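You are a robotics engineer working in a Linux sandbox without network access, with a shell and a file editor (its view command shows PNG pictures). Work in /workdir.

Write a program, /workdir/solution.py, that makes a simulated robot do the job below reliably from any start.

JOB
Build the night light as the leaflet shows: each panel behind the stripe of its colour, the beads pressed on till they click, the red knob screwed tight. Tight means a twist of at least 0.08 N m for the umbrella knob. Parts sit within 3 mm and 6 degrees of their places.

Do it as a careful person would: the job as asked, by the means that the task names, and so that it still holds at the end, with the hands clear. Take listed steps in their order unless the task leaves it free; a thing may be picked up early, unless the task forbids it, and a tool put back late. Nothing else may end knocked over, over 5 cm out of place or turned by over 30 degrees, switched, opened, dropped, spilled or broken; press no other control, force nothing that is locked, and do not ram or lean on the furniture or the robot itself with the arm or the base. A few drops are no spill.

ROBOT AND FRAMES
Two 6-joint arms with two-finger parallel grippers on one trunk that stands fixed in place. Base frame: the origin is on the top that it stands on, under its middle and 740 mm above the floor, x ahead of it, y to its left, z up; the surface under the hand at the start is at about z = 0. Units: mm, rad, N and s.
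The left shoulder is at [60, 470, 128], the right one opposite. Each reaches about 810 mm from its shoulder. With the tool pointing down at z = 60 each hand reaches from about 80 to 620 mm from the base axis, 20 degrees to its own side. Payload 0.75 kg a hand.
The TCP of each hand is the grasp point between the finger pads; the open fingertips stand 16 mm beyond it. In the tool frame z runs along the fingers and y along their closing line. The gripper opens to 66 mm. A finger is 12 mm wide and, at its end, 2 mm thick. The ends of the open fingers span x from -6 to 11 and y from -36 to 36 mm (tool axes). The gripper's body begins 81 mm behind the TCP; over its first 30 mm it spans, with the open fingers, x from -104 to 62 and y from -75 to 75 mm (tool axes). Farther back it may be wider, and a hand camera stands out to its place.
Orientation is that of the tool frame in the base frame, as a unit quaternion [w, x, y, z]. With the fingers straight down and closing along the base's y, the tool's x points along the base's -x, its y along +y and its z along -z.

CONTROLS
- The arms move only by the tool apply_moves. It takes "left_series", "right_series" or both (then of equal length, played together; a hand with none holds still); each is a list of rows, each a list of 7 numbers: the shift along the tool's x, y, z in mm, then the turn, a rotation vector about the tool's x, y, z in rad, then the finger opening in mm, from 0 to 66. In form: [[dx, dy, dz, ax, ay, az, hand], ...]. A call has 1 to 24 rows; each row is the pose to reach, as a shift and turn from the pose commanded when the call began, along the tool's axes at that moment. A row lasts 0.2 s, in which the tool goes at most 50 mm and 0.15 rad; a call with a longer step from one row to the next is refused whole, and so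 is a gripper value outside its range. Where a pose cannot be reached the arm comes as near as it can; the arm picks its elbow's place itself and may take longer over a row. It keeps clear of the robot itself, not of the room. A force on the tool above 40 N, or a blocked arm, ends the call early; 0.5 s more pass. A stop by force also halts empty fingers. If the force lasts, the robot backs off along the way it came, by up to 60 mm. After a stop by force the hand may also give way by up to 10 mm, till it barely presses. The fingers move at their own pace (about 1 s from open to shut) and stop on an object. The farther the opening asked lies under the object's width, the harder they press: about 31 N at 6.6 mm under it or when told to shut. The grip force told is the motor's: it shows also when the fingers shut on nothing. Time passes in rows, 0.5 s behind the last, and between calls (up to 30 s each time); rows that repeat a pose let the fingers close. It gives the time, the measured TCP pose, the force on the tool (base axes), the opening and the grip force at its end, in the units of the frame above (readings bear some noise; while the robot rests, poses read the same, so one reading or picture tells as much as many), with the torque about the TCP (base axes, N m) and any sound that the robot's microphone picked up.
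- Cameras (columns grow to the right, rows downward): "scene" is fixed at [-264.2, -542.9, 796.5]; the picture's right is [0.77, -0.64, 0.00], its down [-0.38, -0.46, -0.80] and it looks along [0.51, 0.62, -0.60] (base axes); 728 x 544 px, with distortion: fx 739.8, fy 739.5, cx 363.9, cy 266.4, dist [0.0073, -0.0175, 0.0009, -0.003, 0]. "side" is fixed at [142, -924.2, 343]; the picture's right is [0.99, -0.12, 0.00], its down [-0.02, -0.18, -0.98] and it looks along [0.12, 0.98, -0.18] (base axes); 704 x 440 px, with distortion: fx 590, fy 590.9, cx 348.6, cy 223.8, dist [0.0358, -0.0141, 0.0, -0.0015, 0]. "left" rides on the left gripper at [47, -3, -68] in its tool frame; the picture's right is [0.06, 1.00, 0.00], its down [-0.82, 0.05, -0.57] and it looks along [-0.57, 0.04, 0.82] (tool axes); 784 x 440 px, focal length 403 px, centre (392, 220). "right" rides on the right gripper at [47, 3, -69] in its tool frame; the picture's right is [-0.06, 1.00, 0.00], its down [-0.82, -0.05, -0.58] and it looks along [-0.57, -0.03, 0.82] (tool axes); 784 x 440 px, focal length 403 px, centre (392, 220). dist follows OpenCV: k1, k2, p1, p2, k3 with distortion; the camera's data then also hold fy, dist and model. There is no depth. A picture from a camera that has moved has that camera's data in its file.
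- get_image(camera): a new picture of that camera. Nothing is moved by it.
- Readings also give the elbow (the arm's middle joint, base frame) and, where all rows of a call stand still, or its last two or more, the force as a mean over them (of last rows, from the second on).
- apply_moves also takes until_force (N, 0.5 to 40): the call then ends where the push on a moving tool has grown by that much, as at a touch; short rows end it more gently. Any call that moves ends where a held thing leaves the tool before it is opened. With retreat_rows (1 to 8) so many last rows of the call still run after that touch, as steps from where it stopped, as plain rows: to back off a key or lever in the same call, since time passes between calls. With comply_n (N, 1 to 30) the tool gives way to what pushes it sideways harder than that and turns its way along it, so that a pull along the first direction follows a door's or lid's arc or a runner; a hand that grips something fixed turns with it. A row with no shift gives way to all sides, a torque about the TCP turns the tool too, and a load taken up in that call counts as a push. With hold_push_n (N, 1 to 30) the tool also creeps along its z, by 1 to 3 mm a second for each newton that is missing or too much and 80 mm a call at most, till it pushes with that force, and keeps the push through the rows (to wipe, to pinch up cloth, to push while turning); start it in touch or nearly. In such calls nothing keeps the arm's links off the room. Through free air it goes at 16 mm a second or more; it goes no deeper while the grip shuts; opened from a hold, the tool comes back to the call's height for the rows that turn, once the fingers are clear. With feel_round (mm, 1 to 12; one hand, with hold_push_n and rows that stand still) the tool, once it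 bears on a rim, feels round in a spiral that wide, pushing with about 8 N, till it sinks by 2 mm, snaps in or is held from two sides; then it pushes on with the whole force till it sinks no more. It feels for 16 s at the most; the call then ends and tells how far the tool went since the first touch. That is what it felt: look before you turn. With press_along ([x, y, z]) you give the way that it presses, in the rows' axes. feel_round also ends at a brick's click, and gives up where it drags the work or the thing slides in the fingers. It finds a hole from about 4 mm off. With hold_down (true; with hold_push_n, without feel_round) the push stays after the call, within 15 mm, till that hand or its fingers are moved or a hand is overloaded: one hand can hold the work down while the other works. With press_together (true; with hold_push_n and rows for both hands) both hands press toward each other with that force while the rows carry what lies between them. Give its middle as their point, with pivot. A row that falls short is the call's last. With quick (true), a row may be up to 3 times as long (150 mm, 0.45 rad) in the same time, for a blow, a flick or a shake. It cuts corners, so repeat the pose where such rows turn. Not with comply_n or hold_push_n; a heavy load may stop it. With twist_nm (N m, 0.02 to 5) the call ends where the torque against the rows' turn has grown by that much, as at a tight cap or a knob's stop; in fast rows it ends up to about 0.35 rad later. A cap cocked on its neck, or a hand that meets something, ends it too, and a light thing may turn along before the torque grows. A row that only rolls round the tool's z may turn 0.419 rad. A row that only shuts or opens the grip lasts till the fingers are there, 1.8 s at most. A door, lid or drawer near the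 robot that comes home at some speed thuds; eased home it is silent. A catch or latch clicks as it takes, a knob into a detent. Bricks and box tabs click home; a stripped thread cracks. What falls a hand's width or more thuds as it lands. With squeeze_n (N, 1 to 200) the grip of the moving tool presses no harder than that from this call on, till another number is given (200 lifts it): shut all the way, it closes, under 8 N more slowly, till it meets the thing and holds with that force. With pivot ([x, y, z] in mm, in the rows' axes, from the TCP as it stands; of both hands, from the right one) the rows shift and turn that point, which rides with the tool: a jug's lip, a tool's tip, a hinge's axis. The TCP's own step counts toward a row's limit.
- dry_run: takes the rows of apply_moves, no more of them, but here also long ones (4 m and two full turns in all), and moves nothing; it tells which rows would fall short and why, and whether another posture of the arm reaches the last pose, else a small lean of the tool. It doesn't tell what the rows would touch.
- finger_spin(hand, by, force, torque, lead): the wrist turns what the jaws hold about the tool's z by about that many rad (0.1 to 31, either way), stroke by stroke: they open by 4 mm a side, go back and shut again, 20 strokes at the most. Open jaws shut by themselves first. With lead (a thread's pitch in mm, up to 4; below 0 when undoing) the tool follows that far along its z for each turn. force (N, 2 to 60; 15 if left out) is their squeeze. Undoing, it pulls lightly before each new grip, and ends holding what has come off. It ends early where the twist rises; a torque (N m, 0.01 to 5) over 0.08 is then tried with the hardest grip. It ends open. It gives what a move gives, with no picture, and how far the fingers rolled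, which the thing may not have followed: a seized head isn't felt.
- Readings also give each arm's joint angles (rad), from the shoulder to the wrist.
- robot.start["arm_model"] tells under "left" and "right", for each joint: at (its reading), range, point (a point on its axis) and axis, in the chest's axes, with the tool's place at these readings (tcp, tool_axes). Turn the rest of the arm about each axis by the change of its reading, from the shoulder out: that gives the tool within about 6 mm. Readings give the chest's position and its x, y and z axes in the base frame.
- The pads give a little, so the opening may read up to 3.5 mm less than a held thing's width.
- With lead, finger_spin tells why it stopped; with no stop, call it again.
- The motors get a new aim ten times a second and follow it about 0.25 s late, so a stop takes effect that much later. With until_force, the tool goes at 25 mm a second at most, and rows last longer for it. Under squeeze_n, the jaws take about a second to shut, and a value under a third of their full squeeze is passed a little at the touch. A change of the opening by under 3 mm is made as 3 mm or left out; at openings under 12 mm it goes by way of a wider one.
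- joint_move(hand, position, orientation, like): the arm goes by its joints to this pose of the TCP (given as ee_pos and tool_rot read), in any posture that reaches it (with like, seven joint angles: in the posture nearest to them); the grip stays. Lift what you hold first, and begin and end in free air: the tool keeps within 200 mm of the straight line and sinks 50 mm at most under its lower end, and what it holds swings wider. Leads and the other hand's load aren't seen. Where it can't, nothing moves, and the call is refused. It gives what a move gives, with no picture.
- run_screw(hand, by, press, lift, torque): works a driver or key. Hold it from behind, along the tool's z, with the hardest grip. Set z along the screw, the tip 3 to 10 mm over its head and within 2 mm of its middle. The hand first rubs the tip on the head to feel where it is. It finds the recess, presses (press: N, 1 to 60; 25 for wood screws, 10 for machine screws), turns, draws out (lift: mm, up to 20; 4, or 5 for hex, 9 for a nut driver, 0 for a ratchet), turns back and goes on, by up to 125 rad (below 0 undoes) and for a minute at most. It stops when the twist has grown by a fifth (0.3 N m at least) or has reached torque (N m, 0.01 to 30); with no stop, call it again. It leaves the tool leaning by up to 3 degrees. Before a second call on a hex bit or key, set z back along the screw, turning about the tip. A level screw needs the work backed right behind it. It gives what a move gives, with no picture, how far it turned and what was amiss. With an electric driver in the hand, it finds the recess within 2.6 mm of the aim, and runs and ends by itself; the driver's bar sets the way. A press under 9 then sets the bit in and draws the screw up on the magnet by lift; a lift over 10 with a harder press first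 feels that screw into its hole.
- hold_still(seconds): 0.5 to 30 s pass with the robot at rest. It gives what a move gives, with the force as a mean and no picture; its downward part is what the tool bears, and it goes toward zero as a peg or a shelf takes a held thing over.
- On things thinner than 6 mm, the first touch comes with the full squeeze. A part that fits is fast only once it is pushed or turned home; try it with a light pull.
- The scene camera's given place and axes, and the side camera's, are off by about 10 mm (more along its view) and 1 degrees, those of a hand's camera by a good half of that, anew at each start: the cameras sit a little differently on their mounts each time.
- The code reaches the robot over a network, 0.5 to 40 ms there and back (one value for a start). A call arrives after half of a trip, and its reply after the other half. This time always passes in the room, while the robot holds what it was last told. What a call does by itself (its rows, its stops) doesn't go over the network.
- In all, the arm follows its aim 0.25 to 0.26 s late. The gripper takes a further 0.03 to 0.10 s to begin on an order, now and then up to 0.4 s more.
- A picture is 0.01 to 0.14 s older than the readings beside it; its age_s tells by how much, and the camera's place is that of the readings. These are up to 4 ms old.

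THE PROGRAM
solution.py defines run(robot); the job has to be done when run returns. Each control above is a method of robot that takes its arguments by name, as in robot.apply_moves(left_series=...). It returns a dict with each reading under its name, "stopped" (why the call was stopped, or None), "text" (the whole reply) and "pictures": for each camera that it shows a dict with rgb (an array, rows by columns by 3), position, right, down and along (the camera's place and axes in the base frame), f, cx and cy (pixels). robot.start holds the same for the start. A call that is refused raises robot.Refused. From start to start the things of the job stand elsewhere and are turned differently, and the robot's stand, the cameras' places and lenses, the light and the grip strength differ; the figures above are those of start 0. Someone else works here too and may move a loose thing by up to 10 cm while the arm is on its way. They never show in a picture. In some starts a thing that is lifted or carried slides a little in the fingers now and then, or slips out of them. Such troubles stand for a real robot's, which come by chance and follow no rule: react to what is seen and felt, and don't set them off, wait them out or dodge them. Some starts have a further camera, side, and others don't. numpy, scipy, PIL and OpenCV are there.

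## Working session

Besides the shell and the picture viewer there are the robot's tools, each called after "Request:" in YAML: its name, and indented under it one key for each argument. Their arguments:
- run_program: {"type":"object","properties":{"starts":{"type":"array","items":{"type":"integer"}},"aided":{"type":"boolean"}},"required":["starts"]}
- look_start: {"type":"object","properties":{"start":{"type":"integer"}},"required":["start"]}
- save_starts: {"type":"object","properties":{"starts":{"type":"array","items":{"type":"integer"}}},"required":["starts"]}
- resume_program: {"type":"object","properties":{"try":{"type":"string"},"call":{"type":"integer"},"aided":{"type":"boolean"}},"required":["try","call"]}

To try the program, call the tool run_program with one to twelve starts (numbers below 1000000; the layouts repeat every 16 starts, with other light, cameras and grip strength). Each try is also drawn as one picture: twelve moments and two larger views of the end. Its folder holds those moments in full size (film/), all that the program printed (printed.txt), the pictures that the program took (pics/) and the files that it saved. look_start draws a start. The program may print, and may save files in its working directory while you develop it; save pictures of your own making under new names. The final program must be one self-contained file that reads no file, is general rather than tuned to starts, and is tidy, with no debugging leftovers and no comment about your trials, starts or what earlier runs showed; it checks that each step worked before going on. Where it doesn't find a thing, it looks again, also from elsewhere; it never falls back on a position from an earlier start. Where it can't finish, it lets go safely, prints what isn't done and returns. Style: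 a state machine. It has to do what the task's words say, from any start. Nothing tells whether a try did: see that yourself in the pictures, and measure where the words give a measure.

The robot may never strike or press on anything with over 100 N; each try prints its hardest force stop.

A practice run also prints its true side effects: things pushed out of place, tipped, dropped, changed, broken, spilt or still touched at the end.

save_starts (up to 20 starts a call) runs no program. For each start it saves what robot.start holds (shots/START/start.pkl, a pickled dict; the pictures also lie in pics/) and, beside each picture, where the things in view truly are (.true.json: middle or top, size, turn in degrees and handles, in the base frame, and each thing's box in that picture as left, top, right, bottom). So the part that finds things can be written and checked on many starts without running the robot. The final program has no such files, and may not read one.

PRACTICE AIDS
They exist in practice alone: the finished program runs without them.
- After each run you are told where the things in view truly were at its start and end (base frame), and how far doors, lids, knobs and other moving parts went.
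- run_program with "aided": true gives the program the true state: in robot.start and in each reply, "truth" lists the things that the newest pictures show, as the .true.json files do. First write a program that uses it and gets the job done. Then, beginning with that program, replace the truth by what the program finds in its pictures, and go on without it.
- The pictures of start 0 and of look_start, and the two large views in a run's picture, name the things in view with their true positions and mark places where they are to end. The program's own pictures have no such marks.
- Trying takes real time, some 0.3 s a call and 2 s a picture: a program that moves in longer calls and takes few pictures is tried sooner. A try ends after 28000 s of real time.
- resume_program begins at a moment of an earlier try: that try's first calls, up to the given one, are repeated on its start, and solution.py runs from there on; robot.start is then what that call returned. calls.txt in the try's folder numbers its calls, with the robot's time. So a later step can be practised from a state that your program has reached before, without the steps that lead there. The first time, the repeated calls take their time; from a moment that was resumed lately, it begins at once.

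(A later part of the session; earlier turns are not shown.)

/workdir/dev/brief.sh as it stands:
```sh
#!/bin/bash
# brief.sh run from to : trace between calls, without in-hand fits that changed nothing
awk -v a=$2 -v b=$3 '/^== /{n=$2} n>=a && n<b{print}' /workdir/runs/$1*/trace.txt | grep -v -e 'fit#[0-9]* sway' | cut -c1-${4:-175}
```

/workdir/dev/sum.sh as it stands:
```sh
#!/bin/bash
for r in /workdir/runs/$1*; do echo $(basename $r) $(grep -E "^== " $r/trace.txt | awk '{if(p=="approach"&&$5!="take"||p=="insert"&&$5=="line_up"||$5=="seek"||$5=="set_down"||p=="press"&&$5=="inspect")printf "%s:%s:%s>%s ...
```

Request:
run_program:
  starts: [450012,17926,133,134,135,136,137,138,139,140,141,142]

```text
start 450012: the program ran to its end; ended at 658 s after 589 calls; force stops 0; side effects: none; picture: runs/042_start450012/film.png
truly, at the start (base frame, mm): battery light middle [130.0, 139.0, 21.0], turned -65.0 degrees; corner post middle [222.0, 315.0, 64.0], turned -90.0 degrees; corner post middle [274.0, 315.0, 64.0], turned -90.0 degrees; corner post middle [326.0, 315.0, 64.0], turned -90.0 degrees; corner post middle [378.0, 315.0, 64.0], turned -90.0 degrees; side panel middle [321.0, 410.0, 48.0], turned -90.0 degrees; side panel middle [237.0, 410.0, 48.0], turned -90.0 degrees; side panel middle [363.0, 410.0, 48.0], turned -90.0 degrees; side panel middle [279.0, 410.0, 48.0], turned -90.0 degrees; roof plate middle [348.0, -31.0, 15.0], turned -23.0 degrees; cap bead middle [124.0, 215.0, 9.0], turned -75.0 degrees; cap bead middle [197.0, 207.0, 9.0], turned -105.0 degrees; cap bead middle [189.0, 73.0, 9.0], turned -101.0 degrees; cap bead middle [217.0, 25.0, 9.0], turned -102.0 degrees; umbrella knob middle [155.0, -12.0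, 18.0], turned -116.0 degrees; night light base middle [300.0, 185.0, 9.0], turned -90.0 degrees
truly, at the end (base frame, mm): battery light middle [299.0, 186.0, 26.0], turned -34.0 degrees; corner post middle [342.0, 227.0, 66.0], turned -90.0 degrees; corner post middle [258.0, 228.0, 66.0], turned -90.0 degrees; corner post middle [257.0, 144.0, 66.0], turned -90.0 degrees; corner post middle [341.0, 143.0, 66.0], turned -90.0 degrees; side panel middle [342.0, 185.0, 63.0], turned 89.0 degrees; side panel middle [301.0, 227.0, 63.0], turned -1.0 degrees; side panel middle [299.0, 143.0, 63.0], turned 179.0 degrees; side panel middle [258.0, 187.0, 63.0], turned -91.0 degrees; roof plate middle [300.0, 185.0, 123.0], turned 0.0 degrees; cap bead middle [342.0, 227.0, 123.0], turned -45.0 degrees; cap bead middle [341.0, 143.0, 123.0], turned -104.0 degrees; cap bead middle [257.0, 144.0, 123.0], turned -87.0 degrees; cap bead middle [258.0, 228.0, 123.0], turned -87.0 degrees; umbrella knob middle [300.0, 185.0, 147.0], turned -91.0 degrees; paint case middle [310.0, -445.0, 26.0], turned -90.0 degrees
The night light is built.
left 0 calls 589 sim 657.7 real 1129

start 17926: the program ran to its end; ended at 662 s after 589 calls; force stops 0; side effects: none; picture: runs/042_start17926/film.png
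truly, at the start (base frame, mm): battery light middle [135.0, 112.0, 21.0], turned -79.0 degrees; corner post middle [222.0, 315.0, 64.0], turned -90.0 degrees; corner post middle [274.0, 315.0, 64.0], turned -90.0 degrees; corner post middle [326.0, 315.0, 64.0], turned -90.0 degrees; corner post middle [378.0, 315.0, 64.0], turned -90.0 degrees; side panel middle [321.0, 410.0, 48.0], turned -90.0 degrees; side panel middle [237.0, 410.0, 48.0], turned -90.0 degrees; side panel middle [363.0, 410.0, 48.0], turned -90.0 degrees; side panel middle [279.0, 410.0, 48.0], turned -90.0 degrees; roof plate middle [313.0, -85.0, 15.0], turned -80.0 degrees; cap bead middle [139.0, 195.0, 9.0], turned 108.0 degrees; cap bead middle [157.0, 231.0, 9.0], turned 12.0 degrees; cap bead middle [294.0, 48.0, 9.0], turned -105.0 degrees; cap bead middle [205.0, 39.0, 9.0], turned -70.0 degrees; umbrella knob middle [144.0, 32.0, 18.0], turned 157.0 degrees; paint case middle [310.0, -445.0, 26.0], turned -90.0 degrees
truly, at the end (base frame, mm): battery light middle [300.0, 185.0, 26.0], turned -49.0 degrees; corner post middle [342.0, 227.0, 66.0], turned -91.0 degrees; corner post middle [258.0, 227.0, 66.0], turned -90.0 degrees; corner post middle [258.0, 143.0, 66.0], turned -91.0 degrees; corner post middle [342.0, 143.0, 66.0], turned -90.0 degrees; side panel middle [342.0, 185.0, 63.0], turned 90.0 degrees; side panel middle [301.0, 227.0, 63.0], turned 0.0 degrees; side panel middle [300.0, 143.0, 63.0], turned 180.0 degrees; side panel middle [258.0, 186.0, 63.0], turned -90.0 degrees; roof plate middle [300.0, 185.0, 123.0], turned -90.0 degrees; cap bead middle [342.0, 227.0, 123.0], turned 137.0 degrees; cap bead middle [258.0, 143.0, 123.0], turned 27.0 degrees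; cap bead middle [342.0, 143.0, 123.0], turned -90.0 degrees; cap bead middle [258.0, 227.0, 123.0], turned -56.0 degrees; umbrella knob middle [300.0, 185.0, 147.0], turned -165.0 degrees; paint case middle [310.0, -445.0, 26.0], turned -90.0 degrees
pink panel, bring: the part has shifted in the fingers
The night light is built.
left 0 calls 589 sim 662.5 real 1118

start 133: the program ran to its end; ended at 636 s after 566 calls; force stops 0; side effects: none; picture: runs/042_start133/film.png
truly, at the start (base frame, mm): battery light middle [142.0, 75.0, 21.0], turned -85.0 degrees; corner post middle [222.0, 315.0, 64.0], turned -90.0 degrees; corner post middle [274.0, 315.0, 64.0], turned -90.0 degrees; corner post middle [326.0, 315.0, 64.0], turned -90.0 degrees; corner post middle [378.0, 315.0, 64.0], turned -90.0 degrees; side panel middle [321.0, 410.0, 48.0], turned -90.0 degrees; side panel middle [237.0, 410.0, 48.0], turned -90.0 degrees; side panel middle [363.0, 410.0, 48.0], turned -90.0 degrees; side panel middle [279.0, 410.0, 48.0], turned -90.0 degrees; roof plate middle [476.0, -53.0, 15.0], turned -103.0 degrees; cap bead middle [138.0, 249.0, 9.0], turned -83.0 degrees; cap bead middle [177.0, 236.0, 9.0], turned -61.0 degrees; cap bead middle [148.0, 165.0, 9.0], turned 156.0 degrees; cap bead middle [268.0, 71.0, 9.0], turned -82.0 degrees; umbrella knob middle [225.0, -12.0, 18.0], turned 126.0 degrees; paint case middle [310.0, -445.0, 26.0], turned -90.0 degrees
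truly, at the end (base frame, mm): battery light middle [300.0, 185.0, 26.0], turned -57.0 degrees; corner post middle [342.0, 227.0, 66.0], turned -91.0 degrees; corner post middle [258.0, 228.0, 66.0], turned -91.0 degrees; corner post middle [258.0, 143.0, 66.0], turned -90.0 degrees; corner post middle [342.0, 143.0, 66.0], turned -91.0 degrees; side panel middle [342.0, 185.0, 63.0], turned -90.0 degrees; side panel middle [301.0, 227.0, 63.0], turned 0.0 degrees; side panel middle [300.0, 143.0, 63.0], turned 0.0 degrees; side panel middle [258.0, 186.0, 63.0], turned -90.0 degrees; roof plate middle [300.0, 185.0, 123.0], turned -90.0 degrees; cap bead middle [258.0, 228.0, 123.0], turned -53.0 degrees; cap bead middle [342.0, 143.0, 123.0], turned 15.0 degrees; cap bead middle [342.0, 227.0, 123.0], turned -175.0 degrees; cap bead middle [258.0, 143.0, 123.0], turned -68.0 degrees; umbrella knob middle [300.0, 185.0, 147.0], turned 150.0 degrees; paint case middle [310.0, -445.0, 26.0], turned -90.0 degrees
The night light is built.
left 0 calls 566 sim 636.4 real 1126

start 134: the program ran to its end; ended at 677 s after 618 calls; force stops 0; side effects: none; picture: runs/042_start134/film.png
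truly, at the start (base frame, mm): battery light middle [135.0, 112.0, 21.0], turned -79.0 degrees; corner post middle [222.0, 315.0, 64.0], turned -90.0 degrees; corner post middle [274.0, 315.0, 64.0], turned -90.0 degrees; corner post middle [326.0, 315.0, 64.0], turned -90.0 degrees; corner post middle [378.0, 315.0, 64.0], turned -90.0 degrees; side panel middle [321.0, 410.0, 48.0], turned -90.0 degrees; side panel middle [237.0, 410.0, 48.0], turned -90.0 degrees; side panel middle [363.0, 410.0, 48.0], turned -90.0 degrees; side panel middle [279.0, 410.0, 48.0], turned -90.0 degrees; roof plate middle [313.0, -85.0, 15.0], turned -80.0 degrees; cap bead middle [139.0, 195.0, 9.0], turned 108.0 degrees; cap bead middle [157.0, 231.0, 9.0], turned 12.0 degrees; cap bead middle [294.0, 48.0, 9.0], turned -105.0 degrees; cap bead middle [205.0, 39.0, 9.0], turned -70.0 degrees; umbrella knob middle [144.0, 32.0, 18.0], turned 157.0 degrees; paint case middle [310.0, -445.0, 26.0], turned -90.0 degrees
truly, at the end (base frame, mm): battery light middle [300.0, 184.0, 26.0], turned -49.0 degrees; corner post middle [343.0, 227.0, 66.0], turned -91.0 degrees; corner post middle [258.0, 227.0, 66.0], turned -91.0 degrees; corner post middle [258.0, 143.0, 66.0], turned -91.0 degrees; corner post middle [342.0, 143.0, 66.0], turned -90.0 degrees; side panel middle [342.0, 185.0, 63.0], turned -90.0 degrees; side panel middle [301.0, 227.0, 63.0], turned 0.0 degrees; side panel middle [300.0, 143.0, 63.0], turned 0.0 degrees; side panel middle [258.0, 186.0, 63.0], turned 90.0 degrees; roof plate middle [300.0, 185.0, 123.0], turned -90.0 degrees; cap bead middle [343.0, 227.0, 123.0], turned 137.0 degrees; cap bead middle [258.0, 143.0, 123.0], turned 26.0 degrees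; cap bead middle [342.0, 143.0, 123.0], turned -87.0 degrees; cap bead middle [258.0, 227.0, 123.0], turned -56.0 degrees; umbrella knob middle [300.0, 185.0, 147.0], turned -167.0 degrees; paint case middle [310.0, -445.0, 26.0], turned -90.0 degrees
yellow panel, insert: the part has shifted in the fingers
The night light is built.
left 0 calls 618 sim 677.4 real 1171

start 135: the program ran to its end; ended at 652 s after 574 calls; force stops 0; side effects: none; picture: runs/042_start135/film.png
truly, at the start (base frame, mm): battery light middle [125.0, 131.0, 21.0], turned -89.0 degrees; corner post middle [222.0, 315.0, 64.0], turned -90.0 degrees; corner post middle [274.0, 315.0, 64.0], turned -90.0 degrees; corner post middle [326.0, 315.0, 64.0], turned -90.0 degrees; corner post middle [378.0, 315.0, 64.0], turned -90.0 degrees; side panel middle [321.0, 410.0, 48.0], turned -90.0 degrees; side panel middle [237.0, 410.0, 48.0], turned -90.0 degrees; side panel middle [363.0, 410.0, 48.0], turned -90.0 degrees; side panel middle [279.0, 410.0, 48.0], turned -90.0 degrees; roof plate middle [446.0, -35.0, 15.0], turned -154.0 degrees; cap bead middle [188.0, 392.0, 9.0], turned 152.0 degrees; cap bead middle [149.0, 198.0, 9.0], turned -128.0 degrees; cap bead middle [159.0, 254.0, 9.0], turned -93.0 degrees; cap bead middle [268.0, 15.0, 9.0], turned -110.0 degrees; umbrella knob middle [130.0, 54.0, 18.0], turned -81.0 degrees; night light base middle [300.0, 185.0, 9.0], turned -90.0 degrees
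truly, at the end (base frame, mm): battery light middle [300.0, 185.0, 26.0], turned -59.0 degrees; corner post middle [343.0, 227.0, 66.0], turned -91.0 degrees; corner post middle [259.0, 228.0, 66.0], turned -91.0 degrees; corner post middle [257.0, 144.0, 66.0], turned -90.0 degrees; corner post middle [341.0, 143.0, 66.0], turned -90.0 degrees; side panel middle [342.0, 185.0, 63.0], turned 90.0 degrees; side panel middle [300.0, 227.0, 63.0], turned -1.0 degrees; side panel middle [299.0, 143.0, 63.0], turned -1.0 degrees; side panel middle [258.0, 186.0, 63.0], turned -91.0 degrees; roof plate middle [300.0, 186.0, 123.0], turned 180.0 degrees; cap bead middle [259.0, 228.0, 123.0], turned 136.0 degrees; cap bead middle [257.0, 144.0, 123.0], turned -114.0 degrees; cap bead middle [341.0, 143.0, 123.0], turned -2.0 degrees; cap bead middle [343.0, 227.0, 123.0], turned -82.0 degrees; umbrella knob middle [300.0, 186.0, 147.0], turned -61.0 degrees; paint case middle [310.0, -445.0, 26.0], turned -90.0 degrees
The night light is built.
left 0 calls 574 sim 651.8 real 1107

start 136: the program ran to its end; ended at 673 s after 605 calls; force stops 0; side effects: none; picture: runs/042_start136/film.png
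truly, at the start (base frame, mm): battery light middle [153.0, 63.0, 21.0], turned -114.0 degrees; corner post middle [222.0, 315.0, 64.0], turned -90.0 degrees; corner post middle [274.0, 315.0, 64.0], turned -90.0 degrees; corner post middle [326.0, 315.0, 64.0], turned -90.0 degrees; corner post middle [378.0, 315.0, 64.0], turned -90.0 degrees; side panel middle [321.0, 410.0, 48.0], turned -90.0 degrees; side panel middle [237.0, 410.0, 48.0], turned -90.0 degrees; side panel middle [363.0, 410.0, 48.0], turned -90.0 degrees; side panel middle [279.0, 410.0, 48.0], turned -90.0 degrees; roof plate middle [470.0, -54.0, 15.0], turned -176.0 degrees; cap bead middle [86.0, 279.0, 9.0], turned 115.0 degrees; cap bead middle [162.0, 242.0, 9.0], turned -73.0 degrees; cap bead middle [162.0, 176.0, 9.0], turned -123.0 degrees; cap bead middle [263.0, 10.0, 9.0], turned 86.0 degrees; umbrella knob middle [217.0, -48.0, 18.0], turned -70.0 degrees; paint case middle [310.0, -445.0, 26.0], turned -90.0 degrees
truly, at the end (base frame, mm): battery light middle [300.0, 185.0, 26.0], turned -84.0 degrees; corner post middle [343.0, 226.0, 66.0], turned -91.0 degrees; corner post middle [259.0, 228.0, 66.0], turned -91.0 degrees; corner post middle [257.0, 144.0, 66.0], turned -91.0 degrees; corner post middle [341.0, 142.0, 66.0], turned -90.0 degrees; side panel middle [342.0, 184.0, 63.0], turned 88.0 degrees; side panel middle [301.0, 227.0, 63.0], turned -1.0 degrees; side panel middle [299.0, 143.0, 63.0], turned -2.0 degrees; side panel middle [258.0, 187.0, 63.0], turned -92.0 degrees; roof plate middle [300.0, 185.0, 123.0], turned 178.0 degrees; cap bead middle [259.0, 228.0, 123.0], turned 144.0 degrees; cap bead middle [341.0, 142.0, 123.0], turned 17.0 degrees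; cap bead middle [257.0, 144.0, 123.0], turned -49.0 degrees; cap bead middle [343.0, 226.0, 123.0], turned 115.0 degrees; umbrella knob middle [300.0, 185.0, 147.0], turned -47.0 degrees; paint case middle [310.0, -445.0, 26.0], turned -90.0 degrees
The night light is built.
left 0 calls 605 sim 672.8 real 1182

start 137: the program ran to its end; ended at 635 s after 567 calls; force stops 0; side effects: none; picture: runs/042_start137/film.png
truly, at the start (base frame, mm): battery light middle [232.0, 54.0, 21.0], turned -83.0 degrees; corner post middle [222.0, 315.0, 64.0], turned -90.0 degrees; corner post middle [274.0, 315.0, 64.0], turned -90.0 degrees; corner post middle [326.0, 315.0, 64.0], turned -90.0 degrees; corner post middle [378.0, 315.0, 64.0], turned -90.0 degrees; side panel middle [321.0, 410.0, 48.0], turned -90.0 degrees; side panel middle [237.0, 410.0, 48.0], turned -90.0 degrees; side panel middle [363.0, 410.0, 48.0], turned -90.0 degrees; side panel middle [279.0, 410.0, 48.0], turned -90.0 degrees; roof plate middle [376.0, -70.0, 15.0], turned 37.0 degrees; cap bead middle [110.0, 193.0, 9.0], turned 155.0 degrees; cap bead middle [167.0, 225.0, 9.0], turned -86.0 degrees; cap bead middle [198.0, 262.0, 9.0], turned -104.0 degrees; cap bead middle [185.0, 110.0, 9.0], turned -64.0 degrees; umbrella knob middle [141.0, 42.0, 18.0], turned -126.0 degrees; paint case middle [310.0, -445.0, 26.0], turned -90.0 degrees
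truly, at the end (base frame, mm): battery light middle [300.0, 185.0, 26.0], turned -53.0 degrees; corner post middle [343.0, 226.0, 66.0], turned -91.0 degrees; corner post middle [259.0, 228.0, 66.0], turned -91.0 degrees; corner post middle [257.0, 144.0, 66.0], turned -89.0 degrees; corner post middle [341.0, 142.0, 66.0], turned -91.0 degrees; side panel middle [342.0, 185.0, 63.0], turned 89.0 degrees; side panel middle [301.0, 227.0, 63.0], turned -1.0 degrees; side panel middle [300.0, 143.0, 63.0], turned -1.0 degrees; side panel middle [258.0, 187.0, 63.0], turned -91.0 degrees; roof plate middle [300.0, 186.0, 123.0], turned 89.0 degrees; cap bead middle [343.0, 226.0, 123.0], turned -176.0 degrees; cap bead middle [259.0, 228.0, 123.0], turned -12.0 degrees; cap bead middle [341.0, 142.0, 123.0], turned -73.0 degrees; cap bead middle [257.0, 144.0, 123.0], turned -19.0 degrees; umbrella knob middle [300.0, 186.0, 147.0], turned -106.0 degrees; paint case middle [310.0, -445.0, 26.0], turned -90.0 degrees
The night light is built.
left 0 calls 567 sim 634.6 real 1088

start 138: the program ran to its end; ended at 663 s after 579 calls; force stops 0; side effects: none; picture: runs/042_start138/film.png
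truly, at the start (base frame, mm): battery light middle [124.0, 168.0, 21.0], turned -108.0 degrees; corner post middle [222.0, 315.0, 64.0], turned -90.0 degrees; corner post middle [274.0, 315.0, 64.0], turned -90.0 degrees; corner post middle [326.0, 315.0, 64.0], turned -90.0 degrees; corner post middle [378.0, 315.0, 64.0], turned -90.0 degrees; side panel middle [321.0, 410.0, 48.0], turned -90.0 degrees; side panel middle [237.0, 410.0, 48.0], turned -90.0 degrees; side panel middle [363.0, 410.0, 48.0], turned -90.0 degrees; side panel middle [279.0, 410.0, 48.0], turned -90.0 degrees; roof plate middle [360.0, -44.0, 15.0], turned -160.0 degrees; cap bead middle [115.0, 260.0, 9.0], turned -126.0 degrees; cap bead middle [173.0, 252.0, 9.0], turned -101.0 degrees; cap bead middle [137.0, 222.0, 9.0], turned 76.0 degrees; cap bead middle [170.0, 90.0, 9.0], turned -79.0 degrees; umbrella knob middle [211.0, -13.0, 18.0], turned -95.0 degrees; long divider middle [300.0, -188.0, 14.0], turned 0.0 degrees
truly, at the end (base frame, mm): battery light middle [300.0, 185.0, 26.0], turned -80.0 degrees; corner post middle [342.0, 227.0, 66.0], turned -90.0 degrees; corner post middle [258.0, 228.0, 66.0], turned -90.0 degrees; corner post middle [257.0, 143.0, 66.0], turned -90.0 degrees; corner post middle [342.0, 143.0, 66.0], turned -90.0 degrees; side panel middle [342.0, 186.0, 63.0], turned 90.0 degrees; side panel middle [300.0, 227.0, 63.0], turned 0.0 degrees; side panel middle [299.0, 143.0, 63.0], turned 0.0 degrees; side panel middle [258.0, 186.0, 63.0], turned -90.0 degrees; roof plate middle [300.0, 185.0, 123.0], turned 180.0 degrees; cap bead middle [342.0, 228.0, 123.0], turned -96.0 degrees; cap bead middle [342.0, 143.0, 123.0], turned -10.0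 degrees; cap bead middle [258.0, 228.0, 123.0], turned 107.0 degrees; cap bead middle [257.0, 143.0, 123.0], turned -48.0 degrees; umbrella knob middle [300.0, 185.0, 147.0], turned -60.0 degrees; paint case middle [310.0, -445.0, 26.0], turned -90.0 degrees
The night light is built.
left 0 calls 579 sim 662.9 real 1139

start 139: the program ran to its end; ended at 665 s after 582 calls; force stops 0; side effects: none; picture: runs/042_start139/film.png
truly, at the start (base frame, mm): battery light middle [137.0, 110.0, 21.0], turned -60.0 degrees; corner post middle [222.0, 315.0, 64.0], turned -90.0 degrees; corner post middle [274.0, 315.0, 64.0], turned -90.0 degrees; corner post middle [326.0, 315.0, 64.0], turned -90.0 degrees; corner post middle [378.0, 315.0, 64.0], turned -90.0 degrees; side panel middle [321.0, 410.0, 48.0], turned -90.0 degrees; side panel middle [237.0, 410.0, 48.0], turned -90.0 degrees; side panel middle [363.0, 410.0, 48.0], turned -90.0 degrees; side panel middle [279.0, 410.0, 48.0], turned -90.0 degrees; roof plate middle [345.0, -11.0, 15.0], turned -16.0 degrees; cap bead middle [156.0, 245.0, 9.0], turned -54.0 degrees; cap bead middle [196.0, 246.0, 9.0], turned -70.0 degrees; cap bead middle [153.0, 181.0, 9.0], turned 96.0 degrees; cap bead middle [208.0, 81.0, 9.0], turned -88.0 degrees; umbrella knob middle [226.0, 28.0, 18.0], turned -80.0 degrees; paint case middle [310.0, -445.0, 26.0], turned -90.0 degrees
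truly, at the end (base frame, mm): battery light middle [300.0, 184.0, 26.0], turned -14.0 degrees; corner post middle [342.0, 227.0, 66.0], turned -91.0 degrees; corner post middle [259.0, 228.0, 66.0], turned -91.0 degrees; corner post middle [258.0, 143.0, 66.0], turned -91.0 degrees; corner post middle [342.0, 143.0, 66.0], turned -91.0 degrees; side panel middle [342.0, 185.0, 63.0], turned 90.0 degrees; side panel middle [300.0, 227.0, 63.0], turned 180.0 degrees; side panel middle [300.0, 143.0, 63.0], turned 0.0 degrees; side panel middle [258.0, 186.0, 63.0], turned -90.0 degrees; roof plate middle [300.0, 185.0, 123.0], turned 0.0 degrees; cap bead middle [259.0, 228.0, 123.0], turned -41.0 degrees; cap bead middle [342.0, 143.0, 123.0], turned -70.0 degrees; cap bead middle [343.0, 227.0, 123.0], turned 125.0 degrees; cap bead middle [257.0, 143.0, 123.0], turned -73.0 degrees; umbrella knob middle [300.0, 185.0, 147.0], turned -61.0 degrees; paint case middle [310.0, -445.0, 26.0], turned -90.0 degrees
The night light is built.
left 0 calls 582 sim 665.5 real 1122

start 140: the program ran to its end; ended at 685 s after 608 calls; force stops 0; side effects: none; picture: runs/042_start140/film.png
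truly, at the start (base frame, mm): battery light middle [130.0, 139.0, 21.0], turned -65.0 degrees; corner post middle [222.0, 315.0, 64.0], turned -90.0 degrees; corner post middle [274.0, 315.0, 64.0], turned -90.0 degrees; corner post middle [326.0, 315.0, 64.0], turned -90.0 degrees; corner post middle [378.0, 315.0, 64.0], turned -90.0 degrees; side panel middle [321.0, 410.0, 48.0], turned -90.0 degrees; side panel middle [237.0, 410.0, 48.0], turned -90.0 degrees; side panel middle [363.0, 410.0, 48.0], turned -90.0 degrees; side panel middle [279.0, 410.0, 48.0], turned -90.0 degrees; roof plate middle [348.0, -31.0, 15.0], turned -23.0 degrees; cap bead middle [124.0, 215.0, 9.0], turned -75.0 degrees; cap bead middle [197.0, 207.0, 9.0], turned -105.0 degrees; cap bead middle [189.0, 73.0, 9.0], turned -101.0 degrees; cap bead middle [217.0, 25.0, 9.0], turned -102.0 degrees; umbrella knob middle [155.0, -12.0, 18.0], turned -116.0 degrees; long divider middle [300.0, -188.0, 14.0], turned 0.0 degrees
truly, at the end (base frame, mm): battery light middle [300.0, 184.0, 26.0], turned 33.0 degrees; corner post middle [343.0, 226.0, 66.0], turned -91.0 degrees; corner post middle [259.0, 228.0, 66.0], turned -90.0 degrees; corner post middle [257.0, 143.0, 66.0], turned -90.0 degrees; corner post middle [342.0, 142.0, 66.0], turned -91.0 degrees; side panel middle [342.0, 185.0, 63.0], turned 90.0 degrees; side panel middle [301.0, 227.0, 63.0], turned -1.0 degrees; side panel middle [300.0, 143.0, 63.0], turned 0.0 degrees; side panel middle [258.0, 186.0, 63.0], turned -90.0 degrees; roof plate middle [300.0, 185.0, 123.0], turned 0.0 degrees; cap bead middle [343.0, 226.0, 123.0], turned -47.0 degrees; cap bead middle [342.0, 142.0, 123.0], turned -106.0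 degrees; cap bead middle [257.0, 143.0, 123.0], turned -85.0 degrees; cap bead middle [258.0, 228.0, 123.0], turned -87.0 degrees; umbrella knob middle [300.0, 185.0, 147.0], turned -89.0 degrees; paint case middle [310.0, -445.0, 26.0], turned -90.0 degrees
green panel, insert: the part has shifted in the fingers
green panel, recover: the part has shifted in the fingers
The night light is built.
left 0 calls 608 sim 685.5 real 1153

start 141: the program ran to its end; ended at 635 s after 556 calls; force stops 0; side effects: none; picture: runs/042_start141/film.png
truly, at the start (base frame, mm): battery light middle [118.0, 90.0, 21.0], turned -102.0 degrees; corner post middle [222.0, 315.0, 64.0], turned -90.0 degrees; corner post middle [274.0, 315.0, 64.0], turned -90.0 degrees; corner post middle [326.0, 315.0, 64.0], turned -90.0 degrees; corner post middle [378.0, 315.0, 64.0], turned -90.0 degrees; side panel middle [321.0, 410.0, 48.0], turned -90.0 degrees; side panel middle [237.0, 410.0, 48.0], turned -90.0 degrees; side panel middle [363.0, 410.0, 48.0], turned -90.0 degrees; side panel middle [279.0, 410.0, 48.0], turned -90.0 degrees; roof plate middle [334.0, 5.0, 15.0], turned -107.0 degrees; cap bead middle [110.0, 261.0, 9.0], turned 42.0 degrees; cap bead middle [180.0, 282.0, 9.0], turned 27.0 degrees; cap bead middle [156.0, 209.0, 9.0], turned -70.0 degrees; cap bead middle [195.0, 229.0, 9.0], turned -119.0 degrees; umbrella knob middle [199.0, 49.0, 18.0], turned -153.0 degrees; paint case middle [310.0, -445.0, 26.0], turned -90.0 degrees
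truly, at the end (base frame, mm): battery light middle [299.0, 185.0, 26.0], turned -72.0 degrees; corner post middle [342.0, 227.0, 66.0], turned -91.0 degrees; corner post middle [258.0, 227.0, 66.0], turned -90.0 degrees; corner post middle [258.0, 143.0, 66.0], turned 179.0 degrees; corner post middle [342.0, 143.0, 66.0], turned -91.0 degrees; side panel middle [342.0, 185.0, 63.0], turned 90.0 degrees; side panel middle [301.0, 227.0, 63.0], turned 0.0 degrees; side panel middle [300.0, 143.0, 63.0], turned 0.0 degrees; side panel middle [258.0, 186.0, 63.0], turned -90.0 degrees; roof plate middle [300.0, 185.0, 123.0], turned -90.0 degrees; cap bead middle [342.0, 227.0, 123.0], turned 71.0 degrees; cap bead middle [258.0, 143.0, 123.0], turned 101.0 degrees; cap bead middle [258.0, 227.0, 123.0], turned 6.0 degrees; cap bead middle [342.0, 143.0, 123.0], turned -118.0 degrees; umbrella knob middle [300.0, 185.0, 147.0], turned -136.0 degrees; paint case middle [310.0, -445.0, 26.0], turned -90.0 degrees
The night light is built.
left 0 calls 556 sim 635.0 real 1099

start 142: the program ran to its end; ended at 685 s after 607 calls; force stops 0; side effects: none; picture: runs/042_start142/film.png
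truly, at the start (base frame, mm): battery light middle [164.0, 52.0, 21.0], turned 84.0 degrees; corner post middle [222.0, 315.0, 64.0], turned -90.0 degrees; corner post middle [274.0, 315.0, 64.0], turned -90.0 degrees; corner post middle [326.0, 315.0, 64.0], turned -90.0 degrees; corner post middle [378.0, 315.0, 64.0], turned -90.0 degrees; side panel middle [321.0, 410.0, 48.0], turned -90.0 degrees; side panel middle [237.0, 410.0, 48.0], turned -90.0 degrees; side panel middle [363.0, 410.0, 48.0], turned -90.0 degrees; side panel middle [279.0, 410.0, 48.0], turned -90.0 degrees; roof plate middle [337.0, -57.0, 15.0], turned -115.0 degrees; cap bead middle [133.0, 271.0, 9.0], turned -143.0 degrees; cap bead middle [178.0, 335.0, 9.0], turned -163.0 degrees; cap bead middle [189.0, 254.0, 9.0], turned -42.0 degrees; cap bead middle [263.0, 66.0, 9.0], turned -108.0 degrees; umbrella knob middle [101.0, 82.0, 18.0], turned 8.0 degrees; paint case middle [310.0, -445.0, 26.0], turned -90.0 degrees
truly, at the end (base frame, mm): battery light middle [300.0, 185.0, 26.0], turned 112.0 degrees; corner post middle [343.0, 226.0, 66.0], turned -91.0 degrees; corner post middle [259.0, 228.0, 66.0], turned -91.0 degrees; corner post middle [257.0, 144.0, 66.0], turned -91.0 degrees; corner post middle [341.0, 142.0, 66.0], turned -91.0 degrees; side panel middle [342.0, 184.0, 63.0], turned 88.0 degrees; side panel middle [301.0, 227.0, 63.0], turned -2.0 degrees; side panel middle [299.0, 143.0, 63.0], turned -2.0 degrees; side panel middle [258.0, 187.0, 63.0], turned -92.0 degrees; roof plate middle [300.0, 185.0, 123.0], turned 180.0 degrees; cap bead middle [343.0, 226.0, 123.0], turned -113.0 degrees; cap bead middle [259.0, 228.0, 123.0], turned -179.0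 degrees; cap bead middle [341.0, 142.0, 123.0], turned 18.0 degrees; cap bead middle [257.0, 144.0, 123.0], turned -109.0 degrees; umbrella knob middle [300.0, 185.0, 147.0], turned 75.0 degrees; paint case middle [310.0, -445.0, 26.0], turned -90.0 degrees
roof, bring: the move was stopped (stopped in row 5 (left hand): the held thing left the tool; the commanded pose is now the measured one)
The night light is built.
left 0 calls 607 sim 685.2 real 1168
```

```bash
cd /workdir && sh sum.sh 042 | tail -40; cat brief.sh; tail -60 runs/042_start142/trace.txt | cut -c1-220
```

```text
    fit#577 locate knob v1 s0.20 n263 [-0.12 -0.28 -0.   -0.23 -0.21  1.08]
    fit#577 locate knob v1 s0.22 n272 [-0.23 -0.23  0.94 -0.16  0.04  2.76]
    fit#577 locate knob v1 s0.91 n263 [ 0.01 -0.23  0.06 -0.15 -0.1   5.54]
    fit#577 locate knob v1 s0.91 n263 [ 0.1  -0.24  0.06 -0.15 -0.09 -0.08]
  move#578 regrip x4 to [304.1 181.9 153. ] err [-0.21 -0.41 -0.4  -0.23 -0.03  0.13] F [ 1.1 -0.8  2. ] gap 65.9
== 578 t=635 real=1087 screw knob 0
  !! 580 apply_moves None 
  move#581 screw x1 to [304.2 182.2 151.8] err [-0.09 -0.1  -0.1  -0.02  0.11  0.  ] F [ 0.8 -0.4  0. ] gap 65.9
== 582 t=644 real=1108 regrip knob 0
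    fit#584 locate knob v1 s0.91 n273 [ 0.51 -0.49  0.88 -0.04 -0.16 -5.77]
    fit#584 locate knob v1 s0.26 n276 [ 0.05  0.34 -0.08  0.01  0.29 -2.27]
    fit#584 locate knob v1 s0.25 n272 [ 0.3   0.25  0.25  0.12  0.25 -0.09]
    fit#584 locate knob v1 s0.17 n278 [-0.12  0.04  0.38 -0.05 -0.04  0.28]
    fit#584 locate knob v1 s0.21 n261 [-0.37 -0.09  0.34 -0.31 -0.12  0.68]
    fit#584 locate knob v1 s0.23 n278 [-0.26  0.05  0.18 -0.41 -0.05  2.27]
    fit#584 locate knob v1 s0.91 n273 [-0.18 -0.22  0.88 -0.13 -0.09  5.47]
    fit#584 locate knob v1 s0.91 n273 [-0.09 -0.21  0.88 -0.13 -0.08 -0.15]
  move#585 regrip x4 to [304.  181.8 152.6] err [ 0.45  0.3  -0.68  0.09  0.02  0.2 ] F [0.3 0.8 3.2] gap 65.9
== 585 t=649 real=1112 screw knob 0
  !! 587 apply_moves None 
  move#588 screw x1 to [303.8 182.5 151.1] err [-0.41  0.2  -0.02  0.1   0.13 -0.12] F [-1.3  1.7 -1.6] gap 65.9
== 589 t=658 real=1134 regrip knob 0
    fit#591 locate knob v1 s0.92 n273 [ 0.71 -0.04  1.31 -0.04 -0.2  -4.43]
    fit#591 locate knob v1 s0.22 n273 [-0.14  0.04  0.01 -0.17 -0.47 -1.03]
    fit#591 locate knob v1 s0.22 n272 [-0.15 -0.51  0.66 -0.2  -0.15 -1.15]
    fit#591 locate knob v1 s0.20 n272 [ 0.01 -0.22  0.53 -0.09 -0.26 -0.83]
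    fit#591 locate knob v1 s0.19 n261 [-0.03  0.07 -0.02 -0.23 -0.06  0.97]
    fit#591 locate knob v1 s0.22 n272 [-0.07  0.14 -0.06 -0.22  0.18  1.48]
    fit#591 locate knob v1 s0.78 n273 [ 0.23  0.02  0.14 -0.14 -0.1   6.59]
    fit#591 locate knob v1 s0.93 n272 [ 0.36  0.01  0.11 -0.16 -0.12  1.2 ]
  move#592 regrip x9 to [304.2 182.2 151.9] err [-0.5  -0.2  -0.3  -0.04  0.1   0.11] F [-0.6  0.   2.7] gap 65.9
== 592 t=664 real=1139 screw knob 0
  !! 594 apply_moves stopped in row 15 (left hand): the torque grew by the amount asked; the commanded pose is now the measured one stopped in row 15 (left hand): the torque grew by the amount asked; the commanded pose i
  move#595 screw x1 to [304.9 183.2 151. ] err [-0.2   0.2  -0.02  0.08  0.1   0.57] F [ 1.  -1.2 -2. ] gap 65.9
== 596 t=670 real=1154 regrip knob 0
    fit#598 locate knob v1 s0.18 n297 [ 0.28  0.02 -0.42 -0.17  0.05 -0.67]
    fit#598 locate knob v1 s0.19 n273 [ 0.16 -0.06  0.26  0.03 -0.   -1.58]
    fit#598 locate knob v1 s0.16 n273 [ 0.22 -0.19  0.2  -0.1  -0.12  0.42]
    fit#598 locate knob v1 s0.22 n272 [ 0.29  0.09  0.13  0.18  0.15 -0.19]
    fit#598 locate knob v1 s0.46 n272 [ 0.09 -0.21  0.89  0.01  0.07  4.49]
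    fit#598 locate knob v1 s0.93 n272 [ 0.25 -0.28 -0.43 -0.07  0.03  1.43]
    fit#598 locate knob v1 s0.93 n272 [ 0.22 -0.3   0.77 -0.07  0.03 -4.19]
    fit#598 locate knob v1 s0.29 n273 [ 0.11 -0.33  0.51 -0.07  0.33 -4.28]
  move#599 regrip x8 to [305.1 181.  151.3] err [-0.39 -1.6   5.47 -0.62 -0.52  0.31] F [ 0.  -0.4  2.2] gap 65.9
== 599 t=675 real=1158 screw knob 0
  !! 601 apply_moves stopped in row 3 (left hand): the torque grew by the amount asked; the commanded pose is now the measured one stopped in row 3 (left hand): the torque grew by the amount asked; the commanded pose is 
  move#602 screw x1 to [306.1 179.8 156.6] err [-0.01  0.1   0.    0.   -0.14  0.57] F [ 1.  -1.5 -2.3] gap 65.7
    fit#604 locate knob v1 s0.25 n266 [ 0.04 -0.03  0.4  -0.26  0.26 -0.98]
    fit#604 locate knob v1 s0.21 n267 [ 0.02  0.13  0.14  0.1   0.11 -1.42]
    fit#604 locate knob v1 s0.21 n266 [ 0.05  0.08  0.   -0.03  0.07  2.02]
    fit#604 locate knob v1 s0.24 n266 [-0.06  0.17 -0.08  0.06  0.21  1.13]
    fit#604 locate knob v1 s0.91 n297 [ 0.01  0.61 -0.31 -0.08 -0.08  3.96]
    fit#604 locate knob v1 s0.90 n297 [-0.06 -0.59  0.89 -0.08 -0.08 -2.47]
    fit#604 locate knob v1 s0.31 n284 [-0.06  0.07  0.17  0.18  0.16 -1.74]
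  move#605 get_clear x3 to [305.  180.  192.2] err [ 0.64  0.07  6.44 -0.72 -0.6   0.6 ] F [ 0.4  0.  -3. ] gap 65.7
== 605 t=681 real=1165 advance knob 0
== 605 t=681 real=1165 finish
  move#606 travel x15 to [337. 310. 220.] err [-2.13 -0.15  4.31 -0.55 -0.76  0.56] F [ 4.8 -2.2  0.6] gap 65.7
  >> The night light is built.
  >> left 0 calls 607 sim 685.2 real 1168sh: sum.sh: No such file or directory
cat: brief.sh: No such file or directory
```

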